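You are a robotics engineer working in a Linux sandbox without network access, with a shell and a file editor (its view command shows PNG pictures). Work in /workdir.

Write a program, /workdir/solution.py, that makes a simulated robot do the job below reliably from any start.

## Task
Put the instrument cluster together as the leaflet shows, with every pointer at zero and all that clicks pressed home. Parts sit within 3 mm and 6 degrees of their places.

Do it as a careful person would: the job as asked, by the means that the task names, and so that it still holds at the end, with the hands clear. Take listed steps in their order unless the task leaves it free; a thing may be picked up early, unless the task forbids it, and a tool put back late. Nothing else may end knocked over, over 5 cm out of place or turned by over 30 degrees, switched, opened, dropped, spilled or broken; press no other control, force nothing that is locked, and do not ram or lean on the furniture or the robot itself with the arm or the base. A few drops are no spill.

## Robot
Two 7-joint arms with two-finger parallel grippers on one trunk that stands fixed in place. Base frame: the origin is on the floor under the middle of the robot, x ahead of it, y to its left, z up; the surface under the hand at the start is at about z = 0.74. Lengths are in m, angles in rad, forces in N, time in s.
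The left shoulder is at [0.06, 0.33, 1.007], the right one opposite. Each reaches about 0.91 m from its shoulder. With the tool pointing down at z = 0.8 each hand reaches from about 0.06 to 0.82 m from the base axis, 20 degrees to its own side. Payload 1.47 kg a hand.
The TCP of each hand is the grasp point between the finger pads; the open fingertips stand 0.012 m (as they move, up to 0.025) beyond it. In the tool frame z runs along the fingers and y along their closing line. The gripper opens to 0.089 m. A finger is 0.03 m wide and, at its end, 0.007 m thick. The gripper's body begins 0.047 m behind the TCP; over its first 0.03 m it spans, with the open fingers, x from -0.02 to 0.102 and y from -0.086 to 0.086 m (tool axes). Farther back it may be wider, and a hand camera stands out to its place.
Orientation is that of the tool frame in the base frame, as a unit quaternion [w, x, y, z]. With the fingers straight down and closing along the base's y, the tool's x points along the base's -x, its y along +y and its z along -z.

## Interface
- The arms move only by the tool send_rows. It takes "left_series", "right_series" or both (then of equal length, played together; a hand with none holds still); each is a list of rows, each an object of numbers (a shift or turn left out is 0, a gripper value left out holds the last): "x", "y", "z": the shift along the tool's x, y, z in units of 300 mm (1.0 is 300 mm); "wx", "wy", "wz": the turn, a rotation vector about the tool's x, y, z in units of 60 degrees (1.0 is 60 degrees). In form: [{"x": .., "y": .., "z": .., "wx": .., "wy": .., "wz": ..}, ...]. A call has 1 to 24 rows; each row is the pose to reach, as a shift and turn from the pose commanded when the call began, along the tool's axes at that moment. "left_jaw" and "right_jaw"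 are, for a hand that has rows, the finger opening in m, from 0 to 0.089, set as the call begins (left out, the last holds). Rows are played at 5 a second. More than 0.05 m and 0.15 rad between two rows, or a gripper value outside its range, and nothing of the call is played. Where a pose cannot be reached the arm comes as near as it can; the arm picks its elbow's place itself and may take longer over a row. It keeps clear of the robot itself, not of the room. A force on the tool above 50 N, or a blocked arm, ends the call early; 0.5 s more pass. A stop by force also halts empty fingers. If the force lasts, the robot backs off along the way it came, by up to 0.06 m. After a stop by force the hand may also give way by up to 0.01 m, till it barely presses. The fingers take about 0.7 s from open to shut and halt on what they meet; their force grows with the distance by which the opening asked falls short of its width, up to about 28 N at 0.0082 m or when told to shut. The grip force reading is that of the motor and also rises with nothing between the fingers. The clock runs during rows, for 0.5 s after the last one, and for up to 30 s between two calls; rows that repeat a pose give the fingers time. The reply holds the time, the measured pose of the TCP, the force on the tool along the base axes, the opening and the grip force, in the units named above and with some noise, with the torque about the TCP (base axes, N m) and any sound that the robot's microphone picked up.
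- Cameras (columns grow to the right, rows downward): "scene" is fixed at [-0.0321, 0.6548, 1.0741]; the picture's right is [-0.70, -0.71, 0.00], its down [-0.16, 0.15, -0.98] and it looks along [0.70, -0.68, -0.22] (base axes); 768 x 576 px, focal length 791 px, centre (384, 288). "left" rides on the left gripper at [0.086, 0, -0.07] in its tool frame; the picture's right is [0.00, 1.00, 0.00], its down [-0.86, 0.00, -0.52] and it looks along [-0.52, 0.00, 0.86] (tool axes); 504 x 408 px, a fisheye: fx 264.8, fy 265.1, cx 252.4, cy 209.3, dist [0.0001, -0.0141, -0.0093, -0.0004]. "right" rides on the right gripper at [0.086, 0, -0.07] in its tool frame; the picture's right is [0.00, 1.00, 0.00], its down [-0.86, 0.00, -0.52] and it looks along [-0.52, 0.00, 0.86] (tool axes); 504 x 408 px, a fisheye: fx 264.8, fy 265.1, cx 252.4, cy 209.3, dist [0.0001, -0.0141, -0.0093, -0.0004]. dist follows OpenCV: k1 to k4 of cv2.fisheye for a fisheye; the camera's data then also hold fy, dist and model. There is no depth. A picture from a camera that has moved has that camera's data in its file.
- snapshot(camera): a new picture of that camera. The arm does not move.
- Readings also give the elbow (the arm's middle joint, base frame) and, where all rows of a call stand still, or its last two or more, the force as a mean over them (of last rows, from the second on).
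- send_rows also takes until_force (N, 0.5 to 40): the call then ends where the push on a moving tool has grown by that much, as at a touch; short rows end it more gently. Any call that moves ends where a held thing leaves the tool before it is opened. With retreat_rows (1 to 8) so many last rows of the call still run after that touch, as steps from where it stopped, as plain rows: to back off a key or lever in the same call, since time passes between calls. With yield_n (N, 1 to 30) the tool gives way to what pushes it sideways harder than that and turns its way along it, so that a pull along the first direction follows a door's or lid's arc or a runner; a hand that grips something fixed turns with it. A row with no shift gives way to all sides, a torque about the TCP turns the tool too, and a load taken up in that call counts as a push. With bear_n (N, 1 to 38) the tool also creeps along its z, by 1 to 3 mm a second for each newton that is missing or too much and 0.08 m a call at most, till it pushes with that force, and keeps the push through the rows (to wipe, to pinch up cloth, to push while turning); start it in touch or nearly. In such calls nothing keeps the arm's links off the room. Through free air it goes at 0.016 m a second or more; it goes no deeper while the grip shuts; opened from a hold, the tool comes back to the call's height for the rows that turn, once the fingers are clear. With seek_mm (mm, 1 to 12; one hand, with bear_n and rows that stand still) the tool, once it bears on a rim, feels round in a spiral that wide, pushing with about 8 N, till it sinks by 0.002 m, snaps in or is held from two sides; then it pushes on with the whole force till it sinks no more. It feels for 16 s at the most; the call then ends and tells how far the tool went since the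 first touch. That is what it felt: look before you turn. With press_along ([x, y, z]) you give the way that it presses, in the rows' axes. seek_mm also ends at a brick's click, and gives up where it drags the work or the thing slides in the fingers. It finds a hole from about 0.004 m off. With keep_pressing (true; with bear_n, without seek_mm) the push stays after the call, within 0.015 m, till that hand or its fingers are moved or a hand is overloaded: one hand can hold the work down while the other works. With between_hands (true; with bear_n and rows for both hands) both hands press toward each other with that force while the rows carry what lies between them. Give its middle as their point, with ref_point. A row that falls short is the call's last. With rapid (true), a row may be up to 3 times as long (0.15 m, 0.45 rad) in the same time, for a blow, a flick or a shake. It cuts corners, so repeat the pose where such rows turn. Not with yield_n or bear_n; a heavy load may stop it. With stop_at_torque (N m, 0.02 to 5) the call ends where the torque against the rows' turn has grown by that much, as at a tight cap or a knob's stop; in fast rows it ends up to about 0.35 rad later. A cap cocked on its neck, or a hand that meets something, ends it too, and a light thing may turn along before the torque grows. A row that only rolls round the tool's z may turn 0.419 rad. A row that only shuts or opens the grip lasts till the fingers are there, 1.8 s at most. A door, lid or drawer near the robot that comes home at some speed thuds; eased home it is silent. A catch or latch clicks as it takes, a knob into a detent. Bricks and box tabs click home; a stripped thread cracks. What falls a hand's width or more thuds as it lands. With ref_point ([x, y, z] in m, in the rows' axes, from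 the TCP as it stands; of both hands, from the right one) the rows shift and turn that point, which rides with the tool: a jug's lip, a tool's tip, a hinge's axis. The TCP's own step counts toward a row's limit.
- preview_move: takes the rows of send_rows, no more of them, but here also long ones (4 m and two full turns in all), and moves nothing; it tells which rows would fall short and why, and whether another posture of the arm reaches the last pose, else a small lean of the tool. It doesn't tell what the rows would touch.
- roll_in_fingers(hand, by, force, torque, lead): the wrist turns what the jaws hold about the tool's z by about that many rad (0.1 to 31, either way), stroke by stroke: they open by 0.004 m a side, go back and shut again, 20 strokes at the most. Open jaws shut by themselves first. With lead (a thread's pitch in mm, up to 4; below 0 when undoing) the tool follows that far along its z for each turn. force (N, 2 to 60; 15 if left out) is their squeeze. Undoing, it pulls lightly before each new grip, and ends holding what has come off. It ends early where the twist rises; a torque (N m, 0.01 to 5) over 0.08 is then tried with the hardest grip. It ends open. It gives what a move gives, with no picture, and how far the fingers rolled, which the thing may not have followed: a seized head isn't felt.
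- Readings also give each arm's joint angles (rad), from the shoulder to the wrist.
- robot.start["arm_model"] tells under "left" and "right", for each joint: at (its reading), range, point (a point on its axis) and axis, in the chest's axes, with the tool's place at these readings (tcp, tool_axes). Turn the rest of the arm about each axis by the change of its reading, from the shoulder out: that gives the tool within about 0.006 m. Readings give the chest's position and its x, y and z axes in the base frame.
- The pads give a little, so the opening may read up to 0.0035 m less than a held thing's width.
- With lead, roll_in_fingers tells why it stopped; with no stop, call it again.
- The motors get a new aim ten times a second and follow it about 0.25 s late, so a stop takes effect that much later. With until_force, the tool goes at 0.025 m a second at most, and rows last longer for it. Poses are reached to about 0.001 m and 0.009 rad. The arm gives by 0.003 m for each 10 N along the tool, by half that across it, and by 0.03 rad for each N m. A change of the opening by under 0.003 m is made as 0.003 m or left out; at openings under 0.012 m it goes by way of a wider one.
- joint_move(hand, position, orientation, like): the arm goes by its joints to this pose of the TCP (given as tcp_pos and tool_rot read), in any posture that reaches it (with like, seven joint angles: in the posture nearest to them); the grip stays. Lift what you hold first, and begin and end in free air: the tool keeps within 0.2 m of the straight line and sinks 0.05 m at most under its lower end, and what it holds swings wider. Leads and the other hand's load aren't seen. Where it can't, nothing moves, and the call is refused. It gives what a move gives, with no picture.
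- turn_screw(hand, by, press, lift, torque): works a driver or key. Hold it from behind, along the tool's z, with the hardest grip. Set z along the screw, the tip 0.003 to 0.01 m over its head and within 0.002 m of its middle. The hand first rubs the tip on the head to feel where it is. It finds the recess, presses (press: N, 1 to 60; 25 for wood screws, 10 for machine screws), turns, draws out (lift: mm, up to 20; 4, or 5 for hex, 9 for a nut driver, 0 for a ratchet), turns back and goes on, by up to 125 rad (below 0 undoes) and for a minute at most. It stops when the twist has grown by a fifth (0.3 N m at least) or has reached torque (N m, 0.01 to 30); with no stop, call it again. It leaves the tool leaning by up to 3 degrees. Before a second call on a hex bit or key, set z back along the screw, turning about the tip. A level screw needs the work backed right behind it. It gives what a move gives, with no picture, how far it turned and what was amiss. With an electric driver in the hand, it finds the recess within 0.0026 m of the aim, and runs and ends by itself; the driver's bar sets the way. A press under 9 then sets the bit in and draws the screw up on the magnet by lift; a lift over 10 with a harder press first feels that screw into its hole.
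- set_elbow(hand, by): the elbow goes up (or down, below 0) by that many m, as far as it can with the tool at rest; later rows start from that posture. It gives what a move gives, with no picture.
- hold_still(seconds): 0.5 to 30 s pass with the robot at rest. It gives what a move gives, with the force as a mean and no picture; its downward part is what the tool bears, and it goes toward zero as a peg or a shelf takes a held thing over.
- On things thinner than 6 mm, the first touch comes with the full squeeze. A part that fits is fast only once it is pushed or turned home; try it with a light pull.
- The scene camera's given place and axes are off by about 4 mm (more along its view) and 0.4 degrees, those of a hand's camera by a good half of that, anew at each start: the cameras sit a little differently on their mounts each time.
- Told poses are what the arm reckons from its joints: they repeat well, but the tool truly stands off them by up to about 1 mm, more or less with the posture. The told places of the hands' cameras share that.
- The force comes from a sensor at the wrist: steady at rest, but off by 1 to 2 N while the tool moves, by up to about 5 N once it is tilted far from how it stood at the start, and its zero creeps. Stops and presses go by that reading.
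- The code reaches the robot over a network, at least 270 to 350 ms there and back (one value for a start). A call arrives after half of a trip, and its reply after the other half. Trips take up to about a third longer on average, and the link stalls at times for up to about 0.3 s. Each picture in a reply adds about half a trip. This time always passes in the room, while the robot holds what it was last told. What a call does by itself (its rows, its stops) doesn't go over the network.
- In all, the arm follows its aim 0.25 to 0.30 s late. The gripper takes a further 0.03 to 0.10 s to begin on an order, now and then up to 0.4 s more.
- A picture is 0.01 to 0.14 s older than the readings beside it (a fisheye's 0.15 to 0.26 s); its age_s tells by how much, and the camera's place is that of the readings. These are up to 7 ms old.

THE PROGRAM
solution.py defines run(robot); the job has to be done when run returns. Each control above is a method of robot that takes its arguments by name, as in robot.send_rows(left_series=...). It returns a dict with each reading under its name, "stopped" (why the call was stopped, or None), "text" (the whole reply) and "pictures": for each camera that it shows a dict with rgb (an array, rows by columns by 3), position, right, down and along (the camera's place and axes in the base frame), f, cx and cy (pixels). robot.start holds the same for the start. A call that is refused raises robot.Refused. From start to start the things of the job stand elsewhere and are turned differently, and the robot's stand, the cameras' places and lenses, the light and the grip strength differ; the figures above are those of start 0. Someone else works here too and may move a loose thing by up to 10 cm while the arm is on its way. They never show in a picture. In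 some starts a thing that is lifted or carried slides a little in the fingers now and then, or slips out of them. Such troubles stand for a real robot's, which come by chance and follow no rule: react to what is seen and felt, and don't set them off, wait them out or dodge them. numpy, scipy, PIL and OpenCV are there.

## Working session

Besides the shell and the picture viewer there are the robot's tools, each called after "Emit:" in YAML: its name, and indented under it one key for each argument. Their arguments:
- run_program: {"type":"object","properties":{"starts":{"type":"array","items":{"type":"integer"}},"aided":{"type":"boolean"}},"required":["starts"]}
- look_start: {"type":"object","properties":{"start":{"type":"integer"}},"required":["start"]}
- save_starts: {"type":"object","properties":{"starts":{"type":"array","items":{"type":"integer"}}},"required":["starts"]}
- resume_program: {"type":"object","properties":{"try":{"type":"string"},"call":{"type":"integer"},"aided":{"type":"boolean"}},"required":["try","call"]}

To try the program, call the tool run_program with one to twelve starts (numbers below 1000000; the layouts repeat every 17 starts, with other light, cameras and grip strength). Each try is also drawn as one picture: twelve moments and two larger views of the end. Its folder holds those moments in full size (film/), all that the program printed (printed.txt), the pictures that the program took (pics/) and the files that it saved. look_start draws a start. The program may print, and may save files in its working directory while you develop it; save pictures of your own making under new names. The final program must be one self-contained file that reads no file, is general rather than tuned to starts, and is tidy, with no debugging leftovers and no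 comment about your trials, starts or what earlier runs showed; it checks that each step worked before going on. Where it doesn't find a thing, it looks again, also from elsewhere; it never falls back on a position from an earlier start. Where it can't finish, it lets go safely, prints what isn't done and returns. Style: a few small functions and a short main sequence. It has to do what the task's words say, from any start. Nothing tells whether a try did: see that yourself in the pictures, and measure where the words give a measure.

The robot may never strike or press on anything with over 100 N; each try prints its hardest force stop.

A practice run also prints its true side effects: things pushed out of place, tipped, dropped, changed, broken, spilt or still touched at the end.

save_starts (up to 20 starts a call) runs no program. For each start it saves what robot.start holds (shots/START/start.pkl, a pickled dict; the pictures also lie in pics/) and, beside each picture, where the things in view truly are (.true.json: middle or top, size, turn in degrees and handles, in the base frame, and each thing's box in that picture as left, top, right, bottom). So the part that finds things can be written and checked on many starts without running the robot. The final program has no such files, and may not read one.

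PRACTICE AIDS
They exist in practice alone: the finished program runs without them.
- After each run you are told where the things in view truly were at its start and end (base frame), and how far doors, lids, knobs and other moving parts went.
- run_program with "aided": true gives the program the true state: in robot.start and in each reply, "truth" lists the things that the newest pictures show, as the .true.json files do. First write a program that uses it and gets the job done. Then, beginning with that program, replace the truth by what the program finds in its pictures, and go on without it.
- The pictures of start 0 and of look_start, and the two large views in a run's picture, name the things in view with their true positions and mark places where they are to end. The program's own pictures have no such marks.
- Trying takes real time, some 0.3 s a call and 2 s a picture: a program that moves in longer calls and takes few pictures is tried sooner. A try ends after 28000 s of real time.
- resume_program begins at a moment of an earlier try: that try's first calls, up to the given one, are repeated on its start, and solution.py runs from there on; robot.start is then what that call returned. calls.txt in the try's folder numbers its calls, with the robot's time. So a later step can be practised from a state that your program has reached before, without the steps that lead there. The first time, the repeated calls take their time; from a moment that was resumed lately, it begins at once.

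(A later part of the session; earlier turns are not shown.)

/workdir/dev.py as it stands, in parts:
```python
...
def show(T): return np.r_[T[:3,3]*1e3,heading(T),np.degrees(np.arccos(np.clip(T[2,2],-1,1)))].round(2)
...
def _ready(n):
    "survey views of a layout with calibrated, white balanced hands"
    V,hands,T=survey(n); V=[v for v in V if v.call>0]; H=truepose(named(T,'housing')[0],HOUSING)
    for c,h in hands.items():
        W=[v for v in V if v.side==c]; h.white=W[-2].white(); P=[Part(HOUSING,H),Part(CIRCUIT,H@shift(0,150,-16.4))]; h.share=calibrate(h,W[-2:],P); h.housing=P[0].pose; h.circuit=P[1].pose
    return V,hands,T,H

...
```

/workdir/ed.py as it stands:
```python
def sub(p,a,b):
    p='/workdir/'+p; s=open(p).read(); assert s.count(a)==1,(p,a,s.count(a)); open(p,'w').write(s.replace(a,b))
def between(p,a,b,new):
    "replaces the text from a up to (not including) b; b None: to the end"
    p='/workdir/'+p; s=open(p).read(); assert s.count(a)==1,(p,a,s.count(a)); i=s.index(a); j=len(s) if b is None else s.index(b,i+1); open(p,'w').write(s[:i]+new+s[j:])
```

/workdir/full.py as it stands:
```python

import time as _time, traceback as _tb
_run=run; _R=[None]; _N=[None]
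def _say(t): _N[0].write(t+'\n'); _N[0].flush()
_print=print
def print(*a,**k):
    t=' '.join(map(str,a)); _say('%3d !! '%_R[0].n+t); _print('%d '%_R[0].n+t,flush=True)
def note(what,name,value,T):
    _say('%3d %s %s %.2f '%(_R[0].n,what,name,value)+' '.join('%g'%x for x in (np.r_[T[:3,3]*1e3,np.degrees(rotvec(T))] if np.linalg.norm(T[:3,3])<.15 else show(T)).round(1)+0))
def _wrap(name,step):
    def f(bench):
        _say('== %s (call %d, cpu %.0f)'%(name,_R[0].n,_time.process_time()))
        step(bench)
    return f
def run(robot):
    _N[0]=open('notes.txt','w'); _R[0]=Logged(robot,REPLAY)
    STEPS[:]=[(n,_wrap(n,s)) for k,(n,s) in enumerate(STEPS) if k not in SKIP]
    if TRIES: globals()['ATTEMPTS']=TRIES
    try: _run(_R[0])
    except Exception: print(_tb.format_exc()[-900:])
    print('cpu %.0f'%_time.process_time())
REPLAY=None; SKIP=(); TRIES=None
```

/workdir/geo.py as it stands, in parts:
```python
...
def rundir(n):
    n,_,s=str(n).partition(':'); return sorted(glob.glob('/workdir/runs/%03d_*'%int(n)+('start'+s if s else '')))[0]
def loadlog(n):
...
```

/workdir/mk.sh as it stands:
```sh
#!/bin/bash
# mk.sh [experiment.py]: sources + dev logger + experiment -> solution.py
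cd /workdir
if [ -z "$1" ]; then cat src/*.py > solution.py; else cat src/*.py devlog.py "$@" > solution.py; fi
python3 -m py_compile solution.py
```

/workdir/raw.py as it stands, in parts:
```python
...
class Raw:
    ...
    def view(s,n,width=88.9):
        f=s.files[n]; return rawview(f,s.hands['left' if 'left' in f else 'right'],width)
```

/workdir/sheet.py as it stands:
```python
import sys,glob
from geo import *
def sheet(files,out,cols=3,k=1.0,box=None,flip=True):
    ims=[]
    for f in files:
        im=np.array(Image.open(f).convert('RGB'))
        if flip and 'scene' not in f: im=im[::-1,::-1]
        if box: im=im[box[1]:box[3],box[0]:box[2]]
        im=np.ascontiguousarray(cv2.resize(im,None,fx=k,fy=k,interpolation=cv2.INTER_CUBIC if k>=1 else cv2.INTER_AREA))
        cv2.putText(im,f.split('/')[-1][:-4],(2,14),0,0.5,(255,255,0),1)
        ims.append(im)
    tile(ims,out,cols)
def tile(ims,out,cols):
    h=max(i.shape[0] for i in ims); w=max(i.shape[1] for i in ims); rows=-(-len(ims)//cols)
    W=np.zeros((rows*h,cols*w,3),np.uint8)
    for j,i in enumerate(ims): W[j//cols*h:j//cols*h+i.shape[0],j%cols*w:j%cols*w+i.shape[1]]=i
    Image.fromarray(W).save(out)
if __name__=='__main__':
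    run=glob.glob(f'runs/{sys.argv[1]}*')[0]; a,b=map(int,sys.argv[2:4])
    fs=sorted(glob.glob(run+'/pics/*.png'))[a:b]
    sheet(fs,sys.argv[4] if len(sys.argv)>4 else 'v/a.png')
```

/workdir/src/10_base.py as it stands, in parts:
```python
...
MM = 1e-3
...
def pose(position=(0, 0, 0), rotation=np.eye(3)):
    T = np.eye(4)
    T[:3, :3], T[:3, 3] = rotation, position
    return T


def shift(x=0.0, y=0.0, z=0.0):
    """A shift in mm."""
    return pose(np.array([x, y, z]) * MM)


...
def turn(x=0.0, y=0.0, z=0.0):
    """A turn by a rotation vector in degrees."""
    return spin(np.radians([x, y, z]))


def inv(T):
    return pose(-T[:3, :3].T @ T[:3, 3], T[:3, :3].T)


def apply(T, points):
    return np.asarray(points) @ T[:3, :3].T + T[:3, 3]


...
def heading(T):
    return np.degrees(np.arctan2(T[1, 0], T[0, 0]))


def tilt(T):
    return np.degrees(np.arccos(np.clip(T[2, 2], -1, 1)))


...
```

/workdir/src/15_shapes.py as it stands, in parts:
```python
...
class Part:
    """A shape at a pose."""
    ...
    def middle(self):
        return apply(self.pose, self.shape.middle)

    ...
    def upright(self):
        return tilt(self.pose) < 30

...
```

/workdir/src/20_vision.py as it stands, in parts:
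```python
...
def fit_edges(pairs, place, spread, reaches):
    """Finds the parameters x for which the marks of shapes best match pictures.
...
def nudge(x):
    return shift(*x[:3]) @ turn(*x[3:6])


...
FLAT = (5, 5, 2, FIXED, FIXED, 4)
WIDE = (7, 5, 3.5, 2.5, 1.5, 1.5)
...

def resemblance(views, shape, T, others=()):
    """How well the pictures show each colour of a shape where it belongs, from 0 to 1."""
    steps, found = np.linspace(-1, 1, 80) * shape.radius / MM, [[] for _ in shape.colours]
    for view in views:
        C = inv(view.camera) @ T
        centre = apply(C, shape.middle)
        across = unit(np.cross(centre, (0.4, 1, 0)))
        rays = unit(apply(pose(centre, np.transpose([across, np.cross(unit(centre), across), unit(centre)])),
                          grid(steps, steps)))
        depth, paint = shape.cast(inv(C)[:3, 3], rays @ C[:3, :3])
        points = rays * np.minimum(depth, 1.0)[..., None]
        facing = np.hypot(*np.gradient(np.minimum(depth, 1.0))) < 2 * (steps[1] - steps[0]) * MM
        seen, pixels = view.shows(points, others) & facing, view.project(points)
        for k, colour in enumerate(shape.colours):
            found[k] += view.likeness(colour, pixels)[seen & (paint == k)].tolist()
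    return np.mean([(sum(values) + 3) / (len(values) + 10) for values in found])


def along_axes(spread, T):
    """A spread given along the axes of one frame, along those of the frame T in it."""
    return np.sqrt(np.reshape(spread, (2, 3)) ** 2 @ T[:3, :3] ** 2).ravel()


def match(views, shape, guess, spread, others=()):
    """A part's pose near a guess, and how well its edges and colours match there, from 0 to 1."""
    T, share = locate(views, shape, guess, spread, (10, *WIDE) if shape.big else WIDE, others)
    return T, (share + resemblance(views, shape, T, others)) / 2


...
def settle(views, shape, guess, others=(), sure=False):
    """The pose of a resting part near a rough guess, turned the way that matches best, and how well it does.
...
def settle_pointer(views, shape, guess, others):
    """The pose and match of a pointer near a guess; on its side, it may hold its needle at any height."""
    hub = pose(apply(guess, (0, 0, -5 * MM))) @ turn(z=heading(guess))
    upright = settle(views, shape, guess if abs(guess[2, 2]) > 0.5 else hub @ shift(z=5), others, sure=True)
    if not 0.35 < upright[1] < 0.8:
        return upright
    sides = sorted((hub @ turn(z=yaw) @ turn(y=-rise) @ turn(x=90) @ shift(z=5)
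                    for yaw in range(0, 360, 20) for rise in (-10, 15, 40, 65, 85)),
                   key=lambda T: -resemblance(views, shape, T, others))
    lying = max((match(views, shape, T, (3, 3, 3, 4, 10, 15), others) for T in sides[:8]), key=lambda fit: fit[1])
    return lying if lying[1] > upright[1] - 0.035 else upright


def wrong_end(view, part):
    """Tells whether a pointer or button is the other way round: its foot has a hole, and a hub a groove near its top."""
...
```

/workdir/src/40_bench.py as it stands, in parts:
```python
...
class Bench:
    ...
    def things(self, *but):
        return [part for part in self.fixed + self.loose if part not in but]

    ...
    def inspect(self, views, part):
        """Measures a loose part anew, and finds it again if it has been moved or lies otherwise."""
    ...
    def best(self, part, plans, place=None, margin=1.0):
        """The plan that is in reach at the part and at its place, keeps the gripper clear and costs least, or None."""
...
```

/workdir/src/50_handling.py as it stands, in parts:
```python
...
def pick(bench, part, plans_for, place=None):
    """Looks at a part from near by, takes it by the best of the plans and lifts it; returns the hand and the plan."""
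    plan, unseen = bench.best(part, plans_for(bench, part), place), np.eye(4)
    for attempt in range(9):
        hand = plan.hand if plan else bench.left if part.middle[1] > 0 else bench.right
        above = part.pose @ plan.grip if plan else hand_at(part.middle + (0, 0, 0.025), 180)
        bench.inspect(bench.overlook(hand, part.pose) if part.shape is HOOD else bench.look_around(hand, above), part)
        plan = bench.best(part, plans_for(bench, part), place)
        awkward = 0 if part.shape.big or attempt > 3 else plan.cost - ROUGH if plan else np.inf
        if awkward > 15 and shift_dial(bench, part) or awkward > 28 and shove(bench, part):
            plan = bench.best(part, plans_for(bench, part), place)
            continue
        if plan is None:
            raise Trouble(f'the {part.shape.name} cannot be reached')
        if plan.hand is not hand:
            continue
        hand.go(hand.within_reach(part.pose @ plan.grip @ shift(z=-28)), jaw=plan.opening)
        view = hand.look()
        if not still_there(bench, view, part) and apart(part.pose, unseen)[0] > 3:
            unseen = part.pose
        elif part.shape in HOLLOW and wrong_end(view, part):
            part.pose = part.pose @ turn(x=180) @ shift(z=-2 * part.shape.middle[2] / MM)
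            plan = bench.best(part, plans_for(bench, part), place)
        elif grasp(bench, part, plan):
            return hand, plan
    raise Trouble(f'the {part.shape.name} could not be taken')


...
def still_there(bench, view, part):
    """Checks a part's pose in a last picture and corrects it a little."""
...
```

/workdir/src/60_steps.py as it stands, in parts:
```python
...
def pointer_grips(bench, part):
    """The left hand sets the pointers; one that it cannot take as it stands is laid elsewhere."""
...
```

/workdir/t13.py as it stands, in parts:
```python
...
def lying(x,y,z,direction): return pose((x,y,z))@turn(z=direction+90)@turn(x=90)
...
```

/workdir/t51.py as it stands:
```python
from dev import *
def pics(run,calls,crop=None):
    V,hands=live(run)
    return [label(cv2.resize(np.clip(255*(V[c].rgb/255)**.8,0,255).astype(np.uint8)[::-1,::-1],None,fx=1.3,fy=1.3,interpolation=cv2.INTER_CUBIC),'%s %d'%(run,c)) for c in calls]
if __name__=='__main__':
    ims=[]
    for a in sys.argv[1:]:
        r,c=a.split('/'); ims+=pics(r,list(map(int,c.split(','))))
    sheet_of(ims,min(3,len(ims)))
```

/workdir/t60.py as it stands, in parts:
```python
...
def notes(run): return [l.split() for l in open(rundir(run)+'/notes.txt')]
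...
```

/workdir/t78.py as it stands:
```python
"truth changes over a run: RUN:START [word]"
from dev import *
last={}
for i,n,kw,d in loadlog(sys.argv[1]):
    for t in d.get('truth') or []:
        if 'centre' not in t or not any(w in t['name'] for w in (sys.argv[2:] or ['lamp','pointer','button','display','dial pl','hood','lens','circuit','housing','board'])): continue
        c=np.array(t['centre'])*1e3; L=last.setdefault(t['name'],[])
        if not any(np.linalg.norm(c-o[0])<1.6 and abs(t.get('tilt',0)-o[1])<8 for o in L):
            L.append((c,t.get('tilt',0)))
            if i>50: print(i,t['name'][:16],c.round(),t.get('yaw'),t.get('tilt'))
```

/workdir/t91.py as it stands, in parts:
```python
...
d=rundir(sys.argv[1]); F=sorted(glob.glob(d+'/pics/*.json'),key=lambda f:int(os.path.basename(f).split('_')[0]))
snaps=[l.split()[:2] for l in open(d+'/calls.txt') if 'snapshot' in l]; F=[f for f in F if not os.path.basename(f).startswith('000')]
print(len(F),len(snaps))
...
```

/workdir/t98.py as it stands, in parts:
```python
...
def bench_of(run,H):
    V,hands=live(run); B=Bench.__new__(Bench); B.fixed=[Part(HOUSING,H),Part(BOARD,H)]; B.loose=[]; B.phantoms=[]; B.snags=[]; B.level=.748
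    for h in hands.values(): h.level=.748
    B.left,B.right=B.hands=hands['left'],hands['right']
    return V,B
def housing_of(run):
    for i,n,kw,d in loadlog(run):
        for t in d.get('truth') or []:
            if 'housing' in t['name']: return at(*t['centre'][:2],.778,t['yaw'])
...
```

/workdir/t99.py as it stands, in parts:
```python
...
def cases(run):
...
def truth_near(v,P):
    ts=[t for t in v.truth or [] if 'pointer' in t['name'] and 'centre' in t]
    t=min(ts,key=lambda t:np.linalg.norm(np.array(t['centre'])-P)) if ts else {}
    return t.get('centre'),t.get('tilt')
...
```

Emit:
run_program:
  starts: [0,79,5,9]
  aided: true

```text
start 0: the program ran to its end; ended at 733 s after 344 calls; force stops 0; side effects: none; picture: runs/037_start0/film.png
truly, at the start (base frame, m): cluster circuit board middle [0.653, -0.08, 0.786], turned -90.0 degrees; dial plate middle [0.653, 0.205, 0.763], turned -90.0 degrees; blue dial lamp middle [0.532, 0.091, 0.754], turned -98.0 degrees; blue dial lamp middle [0.734, 0.271, 0.746], turned -10.0 degrees; mileage display middle [0.534, 0.339, 0.756], turned 18.0 degrees; long orange pointer middle [0.494, 0.129, 0.759], turned -90.0 degrees; long orange pointer middle [0.494, 0.237, 0.759], turned -90.0 degrees; short orange pointer middle [0.5, 0.177, 0.759], turned -90.0 degrees; short orange pointer middle [0.5, 0.285, 0.759], turned -90.0 degrees; black cluster hood middle [0.487, -0.408, 0.759], turned -96.0 degrees; clear cluster lens middle [0.634, -0.424, 0.763], turned -96.0 degrees; red trip button middle [0.42, -0.009, 0.754], turned -32.0 degrees; cluster housing middle [0.503, -0.08, 0.763], turned -90.0 degrees; wide blue kit board middle [0.565, 0.058, 0.75], turned -90.0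 degrees; small blue kit board middle [0.554, -0.415, 0.753], turned -96.0 degrees
truly, at the end (base frame, m): cluster circuit board middle [0.653, -0.08, 0.786], turned -90.0 degrees; dial plate middle [0.802, 0.193, 0.755], turned 90.0 degrees; blue dial lamp middle [0.532, 0.091, 0.754], turned -98.0 degrees; blue dial lamp middle [0.728, 0.155, 0.746], turned -29.0 degrees; blue dial lamp middle [0.73, 0.202, 0.746], turned -60.0 degrees; blue dial lamp middle [0.734, 0.271, 0.746], turned -10.0 degrees; mileage display middle [0.534, 0.339, 0.756], turned 18.0 degrees; long orange pointer middle [0.494, 0.129, 0.759], turned -90.0 degrees; long orange pointer middle [0.459, 0.196, 0.753], turned -177.0 degrees; short orange pointer middle [0.5, 0.177, 0.759], turned -90.0 degrees; short orange pointer middle [0.446, 0.152, 0.753], turned -151.0 degrees; black cluster hood middle [0.487, -0.408, 0.759], turned -96.0 degrees; clear cluster lens middle [0.634, -0.424, 0.763], turned -96.0 degrees; red trip button middle [0.465, 0.243, 0.754], turned -128.0 degrees; small blue kit board middle [0.554, -0.415, 0.753], turned -96.0 degrees
333 button: a pose is out of reach
344 Not done: button
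344 cpu 437

start 79: the program ran to its end; ended at 980 s after 444 calls; force stops 0; side effects: none; picture: runs/037_start79/film.png
truly, at the start (base frame, m): cluster circuit board middle [0.653, 0.02, 0.786], turned -90.0 degrees; dial plate middle [0.657, 0.387, 0.759], turned 105.0 degrees; blue dial lamp middle [0.515, 0.169, 0.754], turned -94.0 degrees; blue dial lamp middle [0.424, 0.325, 0.754], turned 1.0 degrees; blue dial lamp middle [0.748, 0.131, 0.746], turned 61.0 degrees; blue dial lamp middle [0.439, 0.371, 0.754], turned 40.0 degrees; mileage display middle [0.412, 0.424, 0.756], turned 141.0 degrees; long orange pointer middle [0.494, 0.229, 0.759], turned -90.0 degrees; long orange pointer middle [0.494, 0.337, 0.759], turned -90.0 degrees; short orange pointer middle [0.5, 0.277, 0.759], turned -90.0 degrees; short orange pointer middle [0.5, 0.385, 0.759], turned -90.0 degrees; black cluster hood middle [0.516, -0.286, 0.759], turned -90.0 degrees; clear cluster lens middle [0.664, -0.286, 0.763], turned -90.0 degrees; red trip button middle [0.734, 0.226, 0.746], turned 169.0 degrees; cluster housing middle [0.503, 0.02, 0.763], turned -90.0 degrees; wide blue kit board middle [0.565, 0.158, 0.75], turned -90.0 degrees
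truly, at the end (base frame, m): cluster circuit board middle [0.653, 0.02, 0.786], turned -90.0 degrees; dial plate middle [0.657, 0.387, 0.759], turned 105.0 degrees; blue dial lamp middle [0.515, 0.169, 0.754], turned -94.0 degrees; blue dial lamp middle [0.424, 0.325, 0.754], turned 1.0 degrees; blue dial lamp middle [0.748, 0.131, 0.746], turned 61.0 degrees; blue dial lamp middle [0.447, 0.381, 0.754], turned 51.0 degrees; mileage display middle [0.412, 0.424, 0.756], turned 141.0 degrees; long orange pointer middle [0.596, 0.182, 0.753], turned -157.0 degrees; long orange pointer middle [0.462, 0.336, 0.753], turned -108.0 degrees; short orange pointer middle [0.465, 0.283, 0.753], turned 153.0 degrees; short orange pointer middle [0.473, 0.249, 0.757], turned 158.0 degrees; black cluster hood middle [0.516, -0.286, 0.759], turned -90.0 degrees; clear cluster lens middle [0.664, -0.286, 0.763], turned -90.0 degrees; red trip button middle [0.605, 0.232, 0.754], turned 141.0 degrees; small blue kit board middle [0.584, -0.286, 0.753], turned -90.0 degrees; wide blue kit board middle [0.565, 0.158, 0.75], turned -90.0 degrees
157 recover: the short pointer could not be taken
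444 All parts are fitted.
444 cpu 768

start 5: the program ran to its end; ended at 760 s after 364 calls; force stops 0; side effects: none; picture: runs/037_start5/film.png
truly, at the start (base frame, m): cluster circuit board middle [0.603, 0.02, 0.786], turned -90.0 degrees; dial plate middle [0.603, 0.305, 0.763], turned -90.0 degrees; blue dial lamp middle [0.73, 0.283, 0.746], turned 31.0 degrees; blue dial lamp middle [0.474, 0.171, 0.754], turned -160.0 degrees; blue dial lamp middle [0.698, 0.108, 0.746], turned -13.0 degrees; blue dial lamp middle [0.681, 0.237, 0.746], turned 9.0 degrees; mileage display middle [0.424, 0.42, 0.756], turned -160.0 degrees; long orange pointer middle [0.444, 0.229, 0.759], turned -90.0 degrees; long orange pointer middle [0.444, 0.337, 0.759], turned -90.0 degrees; short orange pointer middle [0.45, 0.277, 0.759], turned -90.0 degrees; short orange pointer middle [0.45, 0.385, 0.759], turned -90.0 degrees; black cluster hood middle [0.416, -0.316, 0.759], turned -87.0 degrees; clear cluster lens middle [0.618, -0.308, 0.763], turned -89.0 degrees; red trip button middle [0.385, 0.286, 0.754], turned 159.0 degrees; cluster housing middle [0.453, 0.02, 0.763], turned -90.0 degrees; small blue kit board middle [0.538, -0.309, 0.753], turned -89.0 degrees
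truly, at the end (base frame, m): cluster circuit board middle [0.603, 0.02, 0.786], turned -90.0 degrees; dial plate middle [0.603, 0.305, 0.763], turned -90.0 degrees; blue dial lamp middle [0.73, 0.283, 0.746], turned 31.0 degrees; blue dial lamp middle [0.474, 0.17, 0.754], turned -88.0 degrees; blue dial lamp middle [0.681, 0.237, 0.746], turned 9.0 degrees; mileage display middle [0.424, 0.42, 0.756], turned -160.0 degrees; long orange pointer middle [0.445, 0.23, 0.759], turned -98.0 degrees; long orange pointer middle [0.461, 0.349, 0.753], turned -71.0 degrees; short orange pointer middle [0.45, 0.277, 0.759], turned -90.0 degrees; short orange pointer middle [0.411, 0.484, 0.744], turned 26.0 degrees; black cluster hood middle [0.416, -0.316, 0.759], turned -87.0 degrees; clear cluster lens middle [0.618, -0.308, 0.763], turned -89.0 degrees; red trip button middle [0.385, 0.286, 0.754], turned 159.0 degrees; small blue kit board middle [0.538, -0.309, 0.753], turned -89.0 degrees; wide blue kit board middle [0.515, 0.158, 0.75], turned -90.0 degrees
155 recover: the short pointer cannot be reached
275 recover: the short pointer cannot be reached
345 recover: the short pointer cannot be reached
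360 long: the long pointer slipped
364 Not done: long, button
364 cpu 673

start 9: the program ran to its end; ended at 638 s after 305 calls; force stops 0; side effects: none; picture: runs/037_start9/film.png
truly, at the start (base frame, m): cluster circuit board middle [0.653, -0.08, 0.786], turned -90.0 degrees; dial plate middle [0.653, 0.205, 0.763], turned -90.0 degrees; blue dial lamp middle [0.734, 0.101, 0.746], turned -128.0 degrees; blue dial lamp middle [0.43, 0.086, 0.754], turned -29.0 degrees; blue dial lamp middle [0.747, 0.042, 0.746], turned -18.0 degrees; blue dial lamp middle [0.734, 0.131, 0.746], turned -4.0 degrees; mileage display middle [0.448, 0.354, 0.748], turned 173.0 degrees; long orange pointer middle [0.494, 0.129, 0.759], turned -90.0 degrees; long orange pointer middle [0.494, 0.237, 0.759], turned -90.0 degrees; short orange pointer middle [0.5, 0.177, 0.759], turned -90.0 degrees; short orange pointer middle [0.5, 0.285, 0.759], turned -90.0 degrees; black cluster hood middle [0.479, -0.436, 0.759], turned 99.0 degrees; clear cluster lens middle [0.655, -0.405, 0.763], turned -94.0 degrees; red trip button middle [0.427, -0.004, 0.754], turned -1.0 degrees; cluster housing middle [0.503, -0.08, 0.763], turned -90.0 degrees; small blue kit board middle [0.575, -0.4, 0.753], turned -94.0 degrees
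truly, at the end (base frame, m): cluster circuit board middle [0.653, -0.08, 0.786], turned -90.0 degrees; dial plate middle [0.653, 0.205, 0.763], turned -90.0 degrees; blue dial lamp middle [0.734, 0.101, 0.746], turned -128.0 degrees; blue dial lamp middle [0.431, 0.086, 0.754], turned -18.0 degrees; blue dial lamp middle [0.747, 0.042, 0.746], turned -18.0 degrees; blue dial lamp middle [0.734, 0.131, 0.746], turned -4.0 degrees; mileage display middle [0.448, 0.354, 0.748], turned 173.0 degrees; long orange pointer middle [0.461, 0.155, 0.753], turned 57.0 degrees; long orange pointer middle [0.549, 0.198, 0.759], turned 66.0 degrees; short orange pointer middle [0.5, 0.177, 0.759], turned -90.0 degrees; short orange pointer middle [0.502, 0.081, 0.753], turned -110.0 degrees; black cluster hood middle [0.479, -0.436, 0.759], turned 99.0 degrees; clear cluster lens middle [0.655, -0.405, 0.763], turned -94.0 degrees; red trip button middle [0.465, 0.263, 0.754], turned -55.0 degrees; small blue kit board middle [0.575, -0.4, 0.753], turned -94.0 degrees
305 All parts are fitted.
305 cpu 501
```

```bash
cd /workdir; for s in 0 9; do echo "#### $s"; grep -v ' plan \| found \| still ' runs/037_start$s/notes.txt | cut -c1-90 | sed -n 4,200p | awk '{printf "%s | ", $0} END {print ""}' | fold -w 3000; done
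```

```text
#### 0
== short (call 50, cpu 144) |  56 inspect short pointer 0.84 502.7 282.5 762.7 135 0 |  58 hole short pointer -0.23 503.4 281.8 763.9 133.8 0 |  67 DROPPED short pointer 0.00 463.1 120.6 859.2 -49.4 150.9 |  99 COUNT short pointer 2.00 0 0 0 0 180 0 | 105 inspect short pointer 0.85 468.8 92.3 757.6 144.1 0 | 107 hole short pointer 1.70 468.8 92 757.8 143 0 | 113 inspect short pointer 0.89 468.7 92.1 747 144.4 180 | 115 hole short pointer 0.78 468.8 92 747.8 144.2 180 | 122 rows left 0.00 476.1 101.7 876.2 54.4 179.8 | 134 inspect short pointer 0.79 454.8 302.1 752.8 -27.4 91 | 138 groove short pointer 0.21 455 302.6 753 -28 91.8 | 145 rows left 0.00 448.3 291.3 875 -118.7 178.4 | 158 inspect short pointer 0.83 444.5 144.8 756.7 117.8 1.8 | 160 hole short pointer -0.23 445.3 144.4 757.9 117.2 1.8 | 167 HELD short pointer 0.00 445 144.4 855.7 117.2 1.8 | == long (call 173, cpu 281) | 179 inspect long pointer 0.88 503 228.8 764.1 134.7 0 | 181 hole long pointer -0.06 503.6 227.4 764.1 134.3 0 | 190 DROPPED long pointer 0.00 543 180.6 859.2 -49 151.1 | 224 COUNT long pointer 2.00 0 0 0 0 180 0 | 230 inspect long pointer 0.80 583.1 223.1 755.5 94.9 0 | 236 inspect dial plate 0.93 653.6 205.8 767.1 -90 0.4 | 256 inspect long pointer 0.84 588.6 223.6 753.2 94.7 92.6 | 260 groove long pointer -0.27 588.3 223.2 754.7 90.9 92.2 | 266 inspect long pointer 0.83 588.8 223.8 754.4 95.4 91.9 | 270 groove long pointer -0.02 588.4 223.5 754.8 94.7 91.7 | 288 inspect long pointer 0.74 445.5 219.7 751.2 -8.9 96 | 292 groove long pointer 0.01 446.4 218.7 753.6 -8.5 96 | 297 snag long pointer 20.00 -0.9 0.5 -0.9 0 -0.2 0.1 | 302 inspect long pointer 0.09 490.1 218.5 762 175.3 0 | 302 again long pointer 0.83 452.9 237 757.3 8.4 0 | 306 hole long pointer 0.03 453.6 237.1 757.8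 6.5 0 | 313 HELD long pointer 0.00 453.3 237.4 856 6.2 0.1 | == button (call 319, cpu 433) | 325 inspect button 0.88 420.8 -8.2 760.6 0 0 | 327 hole button -0.09 420.5 -8.7 761.1 0 0 | 333  ERR 0.00 0 0 0 0 180 0 | 333 !! button: a pose is out of reach | 344 !! Not done: button | 344 !! cpu 437 | 
#### 9
== short (call 50, cpu 143) |  56 inspect short pointer 0.76 502.5 282.2 762.4 133.7 0 |  58 hole short pointer -0.19 503.4 281.3 763.2 133.3 0 |  67 DROPPED short pointer 0.00 463.4 120.5 859.8 -49.7 151 | 101 COUNT short pointer 2.00 0 0 0 0 180 0 | 107 inspect short pointer 0.84 476.4 118.5 756.9 -164.7 0 | 109 hole short pointer -0.01 477.8 119.4 757.2 -165.2 0 | 125 inspect short pointer 0.82 506.5 85.6 757.4 -152.5 0 | 127 hole short pointer -0.10 505.1 84.6 757.3 -154.4 0 | 134 HELD short pointer 0.00 505.2 85.1 856.4 -154.4 0 | == long (call 140, cpu 267) | 146 inspect long pointer 0.81 502.6 227.7 762.8 134.4 0 | 148 hole long pointer -0.07 503.5 226.9 763.2 135.2 0 | 157 DROPPED long pointer 0.00 544.6 180.2 860.1 -48.3 150.9 | 189 COUNT long pointer 2.00 0 0 0 0 180 0 | 195 inspect long pointer 0.84 502.6 120 762 134.7 0 | 197 hole long pointer -0.09 503.4 119.4 762.8 134.7 0 | 204 HELD long pointer 0.00 502.7 119.7 856.2 135 0.3 | == button (call 210, cpu 377) | 216 inspect button 0.92 425.9 -4.1 759.2 0 0 | 218 hole button -0.07 427 -4 760.2 0 0 | 227 DROPPED button 0.00 464.1 219.3 860.2 -3.4 150.9 | 261 COUNT button 1.00 0 0 0 0 180 0 | 267 inspect button 0.87 482.8 214.3 752.2 49.8 90 | 269 hole button 0.02 482.8 214.2 752.6 49.4 90 | 287 inspect button 0.86 465 303.4 760.2 0 0 | 289 hole button -0.02 464.9 302.8 760.3 0 0 | 296 HELD button 0.00 464.4 302.8 858.7 -0.1 0.1 | 305 !! All parts are fitted. | 305 !! cpu 501 | 
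```

```bash
cd /workdir && cat > t101.py <<'E'
"resting truth of pointers/button over a run, with the notes"
from dev import *
last={}; ev=[]
for i,n,kw,d in loadlog(sys.argv[1]):
    for t in d.get('truth') or []:
        if 'centre' not in t or not any(w in t['name'] for w in ('pointer','button')) or n!='snapshot': continue
        c=np.array(t['centre'])*1e3; L=last.setdefault(t['name'],[])
        if c[2]<800 and not any(np.linalg.norm(c-o[0])<2.6 and abs(t.get('tilt',0)-o[1])<8 for o in L):
            L.append((c,t.get('tilt',0)))
            if i>50: ev.append((i,'   TRUE %s %s tilt %s'%(t['name'][:5],c.round().astype(int),t.get('tilt'))))
for l in open(rundir(sys.argv[1])+'/notes.txt'):
    w=l.split()
    if w and w[0].isdigit() and w[1] not in ('plan','found','still','calibrated','top','rows'): ev.append((int(w[0]),' '.join(w[1:]).replace(' pointer','')[:70]))
a,b=(int(x) for x in sys.argv[2:4]) if len(sys.argv)>2 else (0,9999)
for i,t in sorted(ev,key=lambda e:e[0]):
    if a<=i<=b: print(i,t)
E
python3 t101.py 37:79; python3 t101.py 37:5
```

```text
56 inspect short 0.81 503.2 382.4 763.6 134 0
58 hole short -0.13 503.7 382.1 764.8 135.7 0
67 DROPPED short 0.00 463 220.2 859.3 -47.4 150.9
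73    TRUE short [473 249 757] tilt 90
99 COUNT short 2.00 0 0 0 0 180 0
105 inspect short 0.69 476.8 252.8 753.2 155.1 92.9
109 groove short -0.68 476.5 253 753.5 152.6 93.4
113 inspect short 0.71 476.7 252.9 752.2 152 91.7
115 groove short -0.42 476.1 253.1 752 151.6 92.2
119 inspect short 0.69 476.6 253 752.2 150 92.4
121 groove short -0.39 476.2 253.1 752.1 150.5 92.6
125 inspect short 0.69 477.1 252.8 753.2 153.2 89.7
127 groove short -0.49 477 253.2 753.4 156.6 89.8
131 inspect short 0.74 476.8 253.4 752.9 153.1 91.8
133 groove short -0.54 476.4 253.3 753.1 152.3 92.4
137 inspect short 0.72 476.6 253 752 152.1 91.9
139 groove short -0.41 476.5 253.3 752.2 150.2 92.7
143 inspect short 0.69 476.9 253.2 754 152.8 90
145 groove short -0.54 477.2 253.5 754.1 153 90.2
149 inspect short 0.71 476.8 253.1 752.4 152.4 91.1
151 groove short -0.51 476.3 253.5 752.2 150.8 91.4
155 inspect short 0.68 476.7 253.4 751.8 153.5 90.4
157 groove short -0.56 476.3 253.3 752.2 147 93.1
157 !! recover: the short could not be taken
215 COUNT short 2.00 0 0 0 0 180 0
221 inspect short 0.68 477.2 252.5 751.5 149.3 91.8
221 again short 0.82 503.8 273.7 763.3 134.5 0
225 hole short -0.28 504.7 273 764.8 134.8 0
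232 HELD short 0.00 504.6 273 856.2 135 0.1
242    TRUE short [465 283 753] tilt 0
244 inspect long 0.87 504 327.8 763.4 135 0
246 hole long -0.05 502.9 328.5 764.3 134.5 0
255 DROPPED long 0.00 543.9 280 860.2 131.1 150.8
261    TRUE long  [516 293 753] tilt 0
287 COUNT long 2.00 0 0 0 0 180 0
293 inspect long 0.90 527 287.5 757.6 155.9 0
297    TRUE long  [462 336 753] tilt 0
303 inspect long 0.09 531.6 287.5 758.6 158.9 0
303 again long 0.85 503.5 219.9 762.8 136.4 0
307 hole long -0.07 504.4 219.6 764.5 135.5 0
314 HELD long 0.00 504.4 219.6 856.6 135.7 0.1
324    TRUE long  [596 182 753] tilt 0
326 inspect button 0.91 734.2 226 753.3 0 0
328 hole button -0.07 734.6 225.9 753.8 0 0
337 DROPPED button 0.00 463.9 319.5 860 -3.3 151
343    TRUE red t [419 350 754] tilt 180
369 COUNT button 1.00 0 0 0 0 180 0
375 inspect button 0.70 421.4 351.2 758.3 0 0
377 hole button 1.07 420 350.4 762.1 0 0
383 inspect button 0.79 419.8 349.9 748.5 0 180
385 hole button 0.76 419.3 350.7 748.8 0 180
403    TRUE red t [462 483 745] tilt 90
405 inspect button 0.44 462.9 470 745.7 -178.5 90.8
405 again button 0.90 462.6 477.3 745.9 1.5 90
407 hole button 0.12 462.4 476.8 746.2 1.5 90
423    TRUE red t [461 482 746] tilt 0
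425 inspect button 0.88 461.7 482 753.7 0 0
427 hole button -0.02 461.3 483 753.9 0 0
434 HELD button 0.00 461.3 482.9 857.5 0.1 0.1
444 !! All parts are fitted.
444 !! cpu 768
56 inspect short 0.78 453.3 382.4 763.4 134.1 0
58 hole short -0.29 454.3 381.1 764.2 135 0
67 DROPPED short 0.00 413.1 220 860.2 -48.2 151.1
73    TRUE short [422 242 753] tilt 180
99 COUNT short 2.00 0 0 0 0 180 0
105 inspect short 0.82 426.5 244 758.6 -156.9 0
107 hole short 0.85 426.7 243.6 758.4 -157.6 0
111 inspect short 0.84 426.2 243.5 747.4 -157.3 180
113 hole short 0.89 426.7 243.7 748.1 -157.1 180
129    TRUE short [704 189 745] tilt 180
131 inspect short 0.87 701.7 186.4 739 48.8 180
135 hole short 1.35 701.5 185.6 740.2 47.7 180
153    TRUE short [411 484 744] tilt 89
155 inspect short 0.77 412.3 490.6 743.8 -153.5 88.2
155 !! recover: the short cannot be reached
209 COUNT short 2.00 0 0 0 0 180 0
215 inspect short 0.69 411.8 490.1 743.1 -150.7 94.1
219 groove short -0.39 411.9 489.7 745.3 -148 93.2
225 inspect short 0.80 412.6 490.5 745.9 -154.5 85.5
229 groove short -0.26 411.6 490.7 745.5 -154.7 85
235 inspect short 0.76 412.3 490.7 744.4 -154.4 86.3
239 groove short -0.38 411.4 490.2 744.6 -154.4 86.2
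245 inspect short 0.79 412.1 490.6 744 -156 86.8
249 groove short -0.26 412.5 489 744.8 -156.3 85.2
255 inspect short 0.74 412.5 490.8 745.5 -156.4 86.8
259 groove short -0.25 411.3 491 745.9 -156.2 84.7
265 inspect short 0.76 412.6 490.3 746.6 -155.6 84
269 groove short -0.21 412.2 490 746.3 -156.6 83.9
275 inspect short 0.78 412.3 491 744.1 -156.2 87.1
275 !! recover: the short cannot be reached
329 COUNT short 2.00 0 0 0 0 180 0
335 inspect short 0.70 411.5 490.6 741.4 -154.9 92
339 groove short -0.31 412.3 490.4 745.7 -157.9 92.4
345 inspect short 0.80 411.8 490.3 744.5 -153.9 85.9
345 !! recover: the short cannot be reached
351 inspect long 0.81 453.1 328.1 764 134.1 0
353 hole long -0.06 454.4 326.8 764.2 134.2 0
360 ERR 0.00 0 0 0 0 180 0
360 !! long: the long slipped
364 !! Not done: long, button
364 !! cpu 673
```

```bash
cd /workdir && grep -n "along_axes\|match_around\|spread" src/*.py | cut -c1-170
```

```text
src/20_vision.py:145:def fit_edges(pairs, place, spread, reaches):
src/20_vision.py:149:    its camera, and spread how far each parameter is expected to be from zero.
src/20_vision.py:152:    spread = np.asarray(spread, float)
src/20_vision.py:153:    x, share = np.zeros(len(spread)), 0.0
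src/20_vision.py:174:            change = -np.linalg.solve(slopes.T * weight @ slopes + np.diag(spread ** -2),
src/20_vision.py:175:                                      slopes.T * weight @ miss + x / spread ** 2)
src/20_vision.py:190:def locate(views, shape, guess, spread=FLAT, reaches=WIDE, others=()):
src/20_vision.py:191:    """A part's pose near a guess, by its edges, and how well it matches; spread is along and about its axes."""
src/20_vision.py:194:                         lambda x: [C @ nudge(x) for C in cameras], spread, reaches)
src/20_vision.py:216:def along_axes(spread, T):
src/20_vision.py:217:    """A spread given along the axes of one frame, along those of the frame T in it."""
src/20_vision.py:218:    return np.sqrt(np.reshape(spread, (2, 3)) ** 2 @ T[:3, :3] ** 2).ravel()
src/20_vision.py:221:def match(views, shape, guess, spread, others=()):
src/20_vision.py:223:    T, share = locate(views, shape, guess, spread, (10, *WIDE) if shape.big else WIDE, others)
src/20_vision.py:227:def match_around(views, shape, guess, spread, others=()):
src/20_vision.py:228:    """The best match, starting from the guess and from either side of it wherever the spread is wide."""
src/20_vision.py:229:    steps = [side * step for step in np.diag(spread)[np.greater(spread, (1, 1, 1, 10, 10, 10))] for side in (-1.3, 1.3)]
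src/20_vision.py:230:    return max((match(views, shape, guess @ nudge(step), spread, others) for step in [np.zeros(6), *steps]),
src/20_vision.py:239:    spread = (6, 6, 2, shape.tips, shape.tips, 4) if shape.big else (3, 3, 2 if sure else 0.3, FIXED, FIXED, 10)
src/20_vision.py:240:    fits = [match(views, shape, guess @ flip, along_axes(spread, guess @ flip), others) for flip in shape.flips]
src/20_vision.py:243:        aslant, better = match_around(views, shape, T, along_axes((1, 1, 1, shape.tips, shape.tips, 5), T), others)
src/30_hand.py:196:    def measure_load(self, view, spread):
src/30_hand.py:197:        """Corrects the grip from a picture; the spread is given along the tool's axes."""
src/30_hand.py:198:        fit = locate if self.load.shape.big else match_around
src/30_hand.py:199:        T, _ = fit([view], self.load.shape, view.tool @ inv(self.grip), along_axes(spread, inv(self.grip)))
src/50_handling.py:104:    spread = along_axes((1, 1, 0.2, FIXED, FIXED, 2), part.pose)
src/50_handling.py:105:    T, quality = match([view], part.shape, part.pose, spread, bench.things(part))
src/50_handling.py:225:    spread, holder = (2, 2, 2, *[3 if part.shape is DISPLAY else FIXED] * 3), Part(gripper_shape(left.width), left.pose)
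src/50_handling.py:226:    T, quality = max((match_around(views, part.shape, part.pose @ flip, spread, [holder])
src/50_handling.py:305:def bring(bench, hand, plate, place, over, rim, spread, aside=4.0):
src/50_handling.py:309:    hand.measure_load(view, spread)
src/60_steps.py:95:    spread = (0.5, 0.1, 0.5, FIXED, FIXED, 3 if shape is DISPLAY else FIXED)
src/60_steps.py:96:    home = bring(bench, hand, circuit, shift(*place), 42, 4.5, spread, np.copysign(5, -place[1] * hand.grip[1, 1]))
```

```bash
cd /workdir && cat > e_.py <<'E'
from ed import *
V='src/20_vision.py'
between(V,'def locate(','def resemblance(','''def along_axes(spread, T=np.eye(4)):
    """A spread along and about the axes of one frame, as a matrix of moves in the frame T that stands in it."""
    return spread if np.ndim(spread) == 2 else np.diag(spread) @ np.kron(np.eye(2), T[:3, :3])


def locate(views, shape, guess, spread=FLAT, reaches=WIDE, others=()):
    """A part's pose near a guess, by its edges, and how well it matches; spread is along and about its axes."""
    cameras, moves = [inv(view.camera) @ guess for view in views], along_axes(spread)
    x, share = fit_edges([(view, shape, others) for view in views],
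                         lambda x: [C @ nudge(x @ moves) for C in cameras], np.ones(6), reaches)
    return guess @ nudge(x @ moves), share


''')
between(V,'''def along_axes(spread, T):''','def match(','')
sub(V,'''    steps = [side * step for step in np.diag(spread)[np.greater(spread, (1, 1, 1, 10, 10, 10))] for side in (-1.3, 1.3)]
''','''    steps = [side * move for move in along_axes(spread) for side in (-1.3, 1.3)
             if np.linalg.norm(move / (1, 1, 1, 10, 10, 10)) > 1.1]
''')
sub(V,'''    lying = max((match(views, shape, T, (3, 3, 3, 4, 10, 15), others) for T in sides[:8]), key=lambda fit: fit[1])
    return lying if lying[1] > upright[1] - 0.035 else upright
''','''    T, quality = max((match(views, shape, T, (3, 3, 3, 4, 10, 15), others) for T in sides[:8]), key=lambda fit: fit[1])
    if quality < upright[1] - 0.035:
        return upright
    return T if T[:3, 2] @ guess[:3, 2] > 0 else end_for_end(shape, T), quality


def end_for_end(shape, T):
    return T @ turn(x=180) @ shift(z=-2 * shape.middle[2] / MM)
''')
sub('src/50_handling.py','part.pose = part.pose @ turn(x=180) @ shift(z=-2 * part.shape.middle[2] / MM)','part.pose = end_for_end(part.shape, part.pose)')
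E
python3 e_.py && cat > t102.py <<'E'
from t99 import *
for run,calls in (('37:5',(155,215,225,235,275,335,345)),('37:79',(105,113,119,221)),('37:0',(256,266,288))):
    V,B=bench_of(run,housing_of(run))
    for c,sh,T,q in cases(run):
        if c not in calls: continue
        W=[V[k] for k in V if k<=c][-2:]; p=Part(sh,T); B.loose=[p]; B.inspect(W,p); pl=B.best(p,pointer_grips(B,p)) if 0 else None
        nxt=V[min(k for k in V if k>c)]
        print(run,c,show(p.pose),'rise %.0f'%np.degrees(np.arcsin(p.pose[2,0])),'bottom %.1f'%(p.bottom*1e3), still_there(B,nxt,p), show(p.pose),wrong_end(nxt,p))
E
OMP_NUM_THREADS=1 python3 t102.py; python3 t78.py 37:0 long | awk '$1>270 && $1<305'; python3 t51.py 37:0/286,288,292
```

```text
37:5 155 [ 412.43  490.47  745.37 -150.99   87.29] rise 7 bottom 739.4 False [ 412.43  490.47  745.37 -150.99   87.29] False
37:5 215 [ 411.51  490.84  745.31 -147.49   98.31] rise -3 bottom 739.9 True [ 410.99  491.55  745.27 -148.1    98.31] True
37:5 225 [ 412.65  490.56  745.56 -154.45   85.53] rise -24 bottom 737.5 True [ 411.52  490.76  745.52 -153.82   85.53] True
37:5 235 [ 412.59  490.53  745.5  -155.88   86.92] rise -26 bottom 737.2 True [ 411.83  489.54  745.51 -155.78   86.92] True
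37:5 275 [ 412.23  490.58  745.3  -148.89   88.31] rise 6 bottom 739.5 False [ 412.23  490.58  745.3  -148.89   88.31] False
37:5 335 [ 412.22  490.64  745.26 -155.24   93.49] rise -27 bottom 737.4 True [ 412.05  490.02  745.27 -154.49   93.49] True
37:5 345 [ 412.44  490.33  745.47 -154.12   86.85] rise -28 bottom 736.6 True [ 411.52  491.18  745.5  -154.88   86.85] False
37:79 105 [503.69 273.41 763.95 134.24   0.  ] rise -0 bottom 754.0 True [503.36 274.3  763.93 135.11   0.  ] False
37:79 113 [476.67 253.24 753.34 154.05  91.72] rise 64 bottom 747.9 True [476.92 253.   753.31 152.35  91.72] True
37:79 119 [476.61 253.37 753.44 152.07  92.43] rise 66 bottom 747.9 True [476.79 252.81 753.39 152.9   92.43] True
37:79 221 [503.8  273.73 763.82 134.76   0.  ] rise -0 bottom 753.8 True [504.13 273.49 763.79 134.39   0.  ] False
37:0 256 [588.78 223.61 754.88  94.61  92.83] rise -4 bottom 747.9 True [588.18 223.41 754.88  91.66  92.83] True
37:0 266 [588.84 223.92 754.89  95.23  91.85] rise -9 bottom 748.0 True [588.47 223.61 754.89  94.82  91.85] True
37:0 288 [446.76 225.91 757.72 -11.14   0.  ] rise 0 bottom 747.7 True [447.65 226.04 757.71 -10.29   0.  ] False
275 long orange poin [582. 235. 773.] -84.0 90
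276 long orange poin [582. 235. 853.] -84.0 90
277 long orange poin [458. 221. 850.] 126.0 21
278 long orange poin [458. 220. 793.] 126.0 21
279 long orange poin [459. 221. 754.] 126.0 21
280 long orange poin [459. 223. 753.] 124.0 0
296 long orange poin [465. 238. 753.] 142.0 0
```

View /workdir/v/a.png

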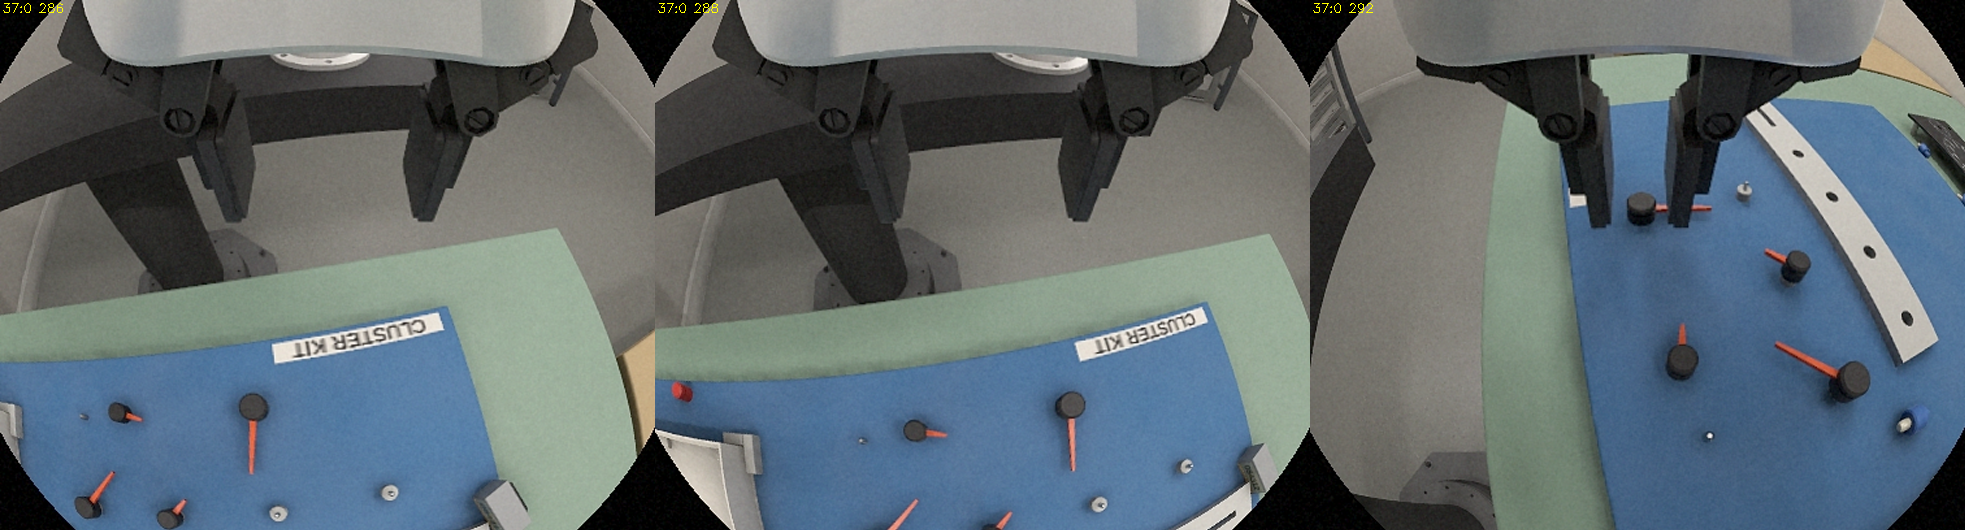

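```bash
cd /workdir && cat > e_.py <<'E'
from ed import *
V='src/20_vision.py'
between(V,'def settle_pointer(','def end_for_end(','''def settle_pointer(views, shape, guess, others):
    """The pose and match of a pointer near a guess; on its side, it may hold its needle at any height."""
    def hub(T):
        return pose(apply(T, (0, 0, -5 * MM))) @ turn(z=heading(T))
    T, quality = settle(views, shape, hub(guess) @ shift(z=5), others, sure=True)
    if 0.35 < quality < 0.8:
        sides = sorted((hub(T) @ turn(z=yaw) @ turn(y=-rise) @ turn(x=90) @ shift(z=5)
                        for yaw in range(0, 360, 20) for rise in (-10, 15, 40, 65, 85)),
                       key=lambda side: -resemblance(views, shape, side, others))
        lying = max((match(views, shape, side, (3, 3, 3, 4, 10, 15), others) for side in sides[:8]),
                    key=lambda fit: fit[1])
        fits = (T, quality), lying, settle(views, shape, hub(lying[0]) @ shift(z=5), others, sure=True)
        T, quality = max(fits, key=lambda fit: fit[1] + 0.035 * (fit is lying))
    return end_for_end(shape, T) if T[:3, 2] @ guess[:3, 2] < -0.3 else T, quality


''')
E
python3 e_.py && cat > t102.py <<'E'
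from t99 import *
for run in sys.argv[1:]:
    V,B=bench_of(run,housing_of(run)); out=[]
    for c,sh,T,q in cases(run):
        W=[V[k] for k in V if k<=c][-2:]; T,q=settle_pointer(W,sh,T@shift(1,-1.5),B.things())
        tt=truth_near(W[-1],apply(T,sh.middle))[1]
        out.append('%d:%.2f %d/%s%s'%(c,q,tilt(T),tt,' !!' if tt is not None and (abs(tilt(T)-90)<45)!=(abs(tt-90)<45) else ''))
    print(run,' | '.join(out))
E
OMP_NUM_THREADS=1 python3 t102.py 36:0 37:0 37:9 34:64 34:66 > o1.txt & OMP_NUM_THREADS=1 python3 t102.py 36:79 37:79 37:5 34:67 34:74 34:77; wait; cat o1.txt
```

```text
36:79 56:0.81 0/0 | 75:0.76 88/89 | 93:0.71 93/89 | 112:0.85 0/0 | 133:0.80 91/90 | 151:0.78 92/90 | 163:0.80 90/90 | 177:0.81 89/90 | 191:0.77 92/90 | 205:0.79 90/90 | 217:0.79 91/90 | 233:0.80 90/90 | 251:0.81 90/90 | 270:0.78 90/90 | 278:0.09 0/90 !! | 299:0.86 0/0
37:79 56:0.81 0/0 | 105:0.66 92/90 | 113:0.71 92/90 | 119:0.69 92/90 | 125:0.71 89/90 | 131:0.73 91/90 | 137:0.72 92/90 | 143:0.68 90/90 | 149:0.72 91/90 | 155:0.68 93/90 | 221:0.81 0/0 | 244:0.87 0/0 | 293:0.90 0/0 | 303:0.84 0/0
37:5 56:0.78 0/0 | 105:0.82 0/180 | 111:0.85 179/180 | 131:0.88 180/180 | 155:0.76 87/89 | 215:0.75 92/89 | 225:0.81 85/89 | 235:0.77 86/89 | 245:0.80 86/89 | 255:0.75 85/89 | 265:0.75 86/89 | 275:0.78 86/89 | 335:0.72 92/89 | 345:0.78 86/89 | 351:0.81 0/0
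34:67 437:0.85 0/0 | 474:0.85 0/0 | 510:0.83 0/0 | 546:0.81 0/0
34:74 408:0.83 0/0 | 444:0.84 0/0 | 489:0.82 0/0 | 559:0.79 0/0
34:77 461:0.81 0/0 | 498:0.81 0/0 | 535:0.79 0/0 | 588:0.78 0/0
36:0 56:0.81 0/0 | 77:0.72 89/90 | 95:0.77 93/90 | 117:0.87 0/0 | 138:0.12 0/90 !! | 178:0.86 0/0 | 197:0.79 90/90 | 215:0.79 89/90 | 227:0.76 89/90 | 239:0.78 83/90 | 253:0.79 90/90 | 270:0.77 83/90 | 280:0.13 0/90 !! | 299:0.92 0/180 | 305:0.88 179/180 | 324:0.83 0/180 | 338:0.90 0/180 | 352:0.91 0/180 | 366:0.87 0/180 | 374:0.90 180/180 | 391:0.89 179/180 | 412:0.82 90/90
37:0 56:0.84 0/0 | 105:0.84 0/180 | 113:0.89 180/180 | 134:0.81 92/89 | 158:0.84 0/0 | 179:0.89 0/0 | 230:0.81 0/90 !! | 256:0.82 92/90 | 266:0.82 92/90 | 288:0.85 0/0 | 302:0.83 0/0
37:9 56:0.79 0/0 | 107:0.84 0/0 | 125:0.82 0/0 | 146:0.81 0/0 | 195:0.85 0/0
34:64 429:0.82 0/0 | 470:0.81 0/0 | 536:0.76 0/0 | 593:0.78 0/0
34:66 484:0.86 0/0 | 520:0.85 0/0 | 557:0.84 0/0 | 593:0.80 0/0
```

```bash
cd /workdir && sed -i 's/    if 0.35 < quality < 0.8:/    if 0.35 < quality < 0.85:/' src/20_vision.py && cat x.py && ./mk.sh full.py x.py
```

```text
TRIES=None
```

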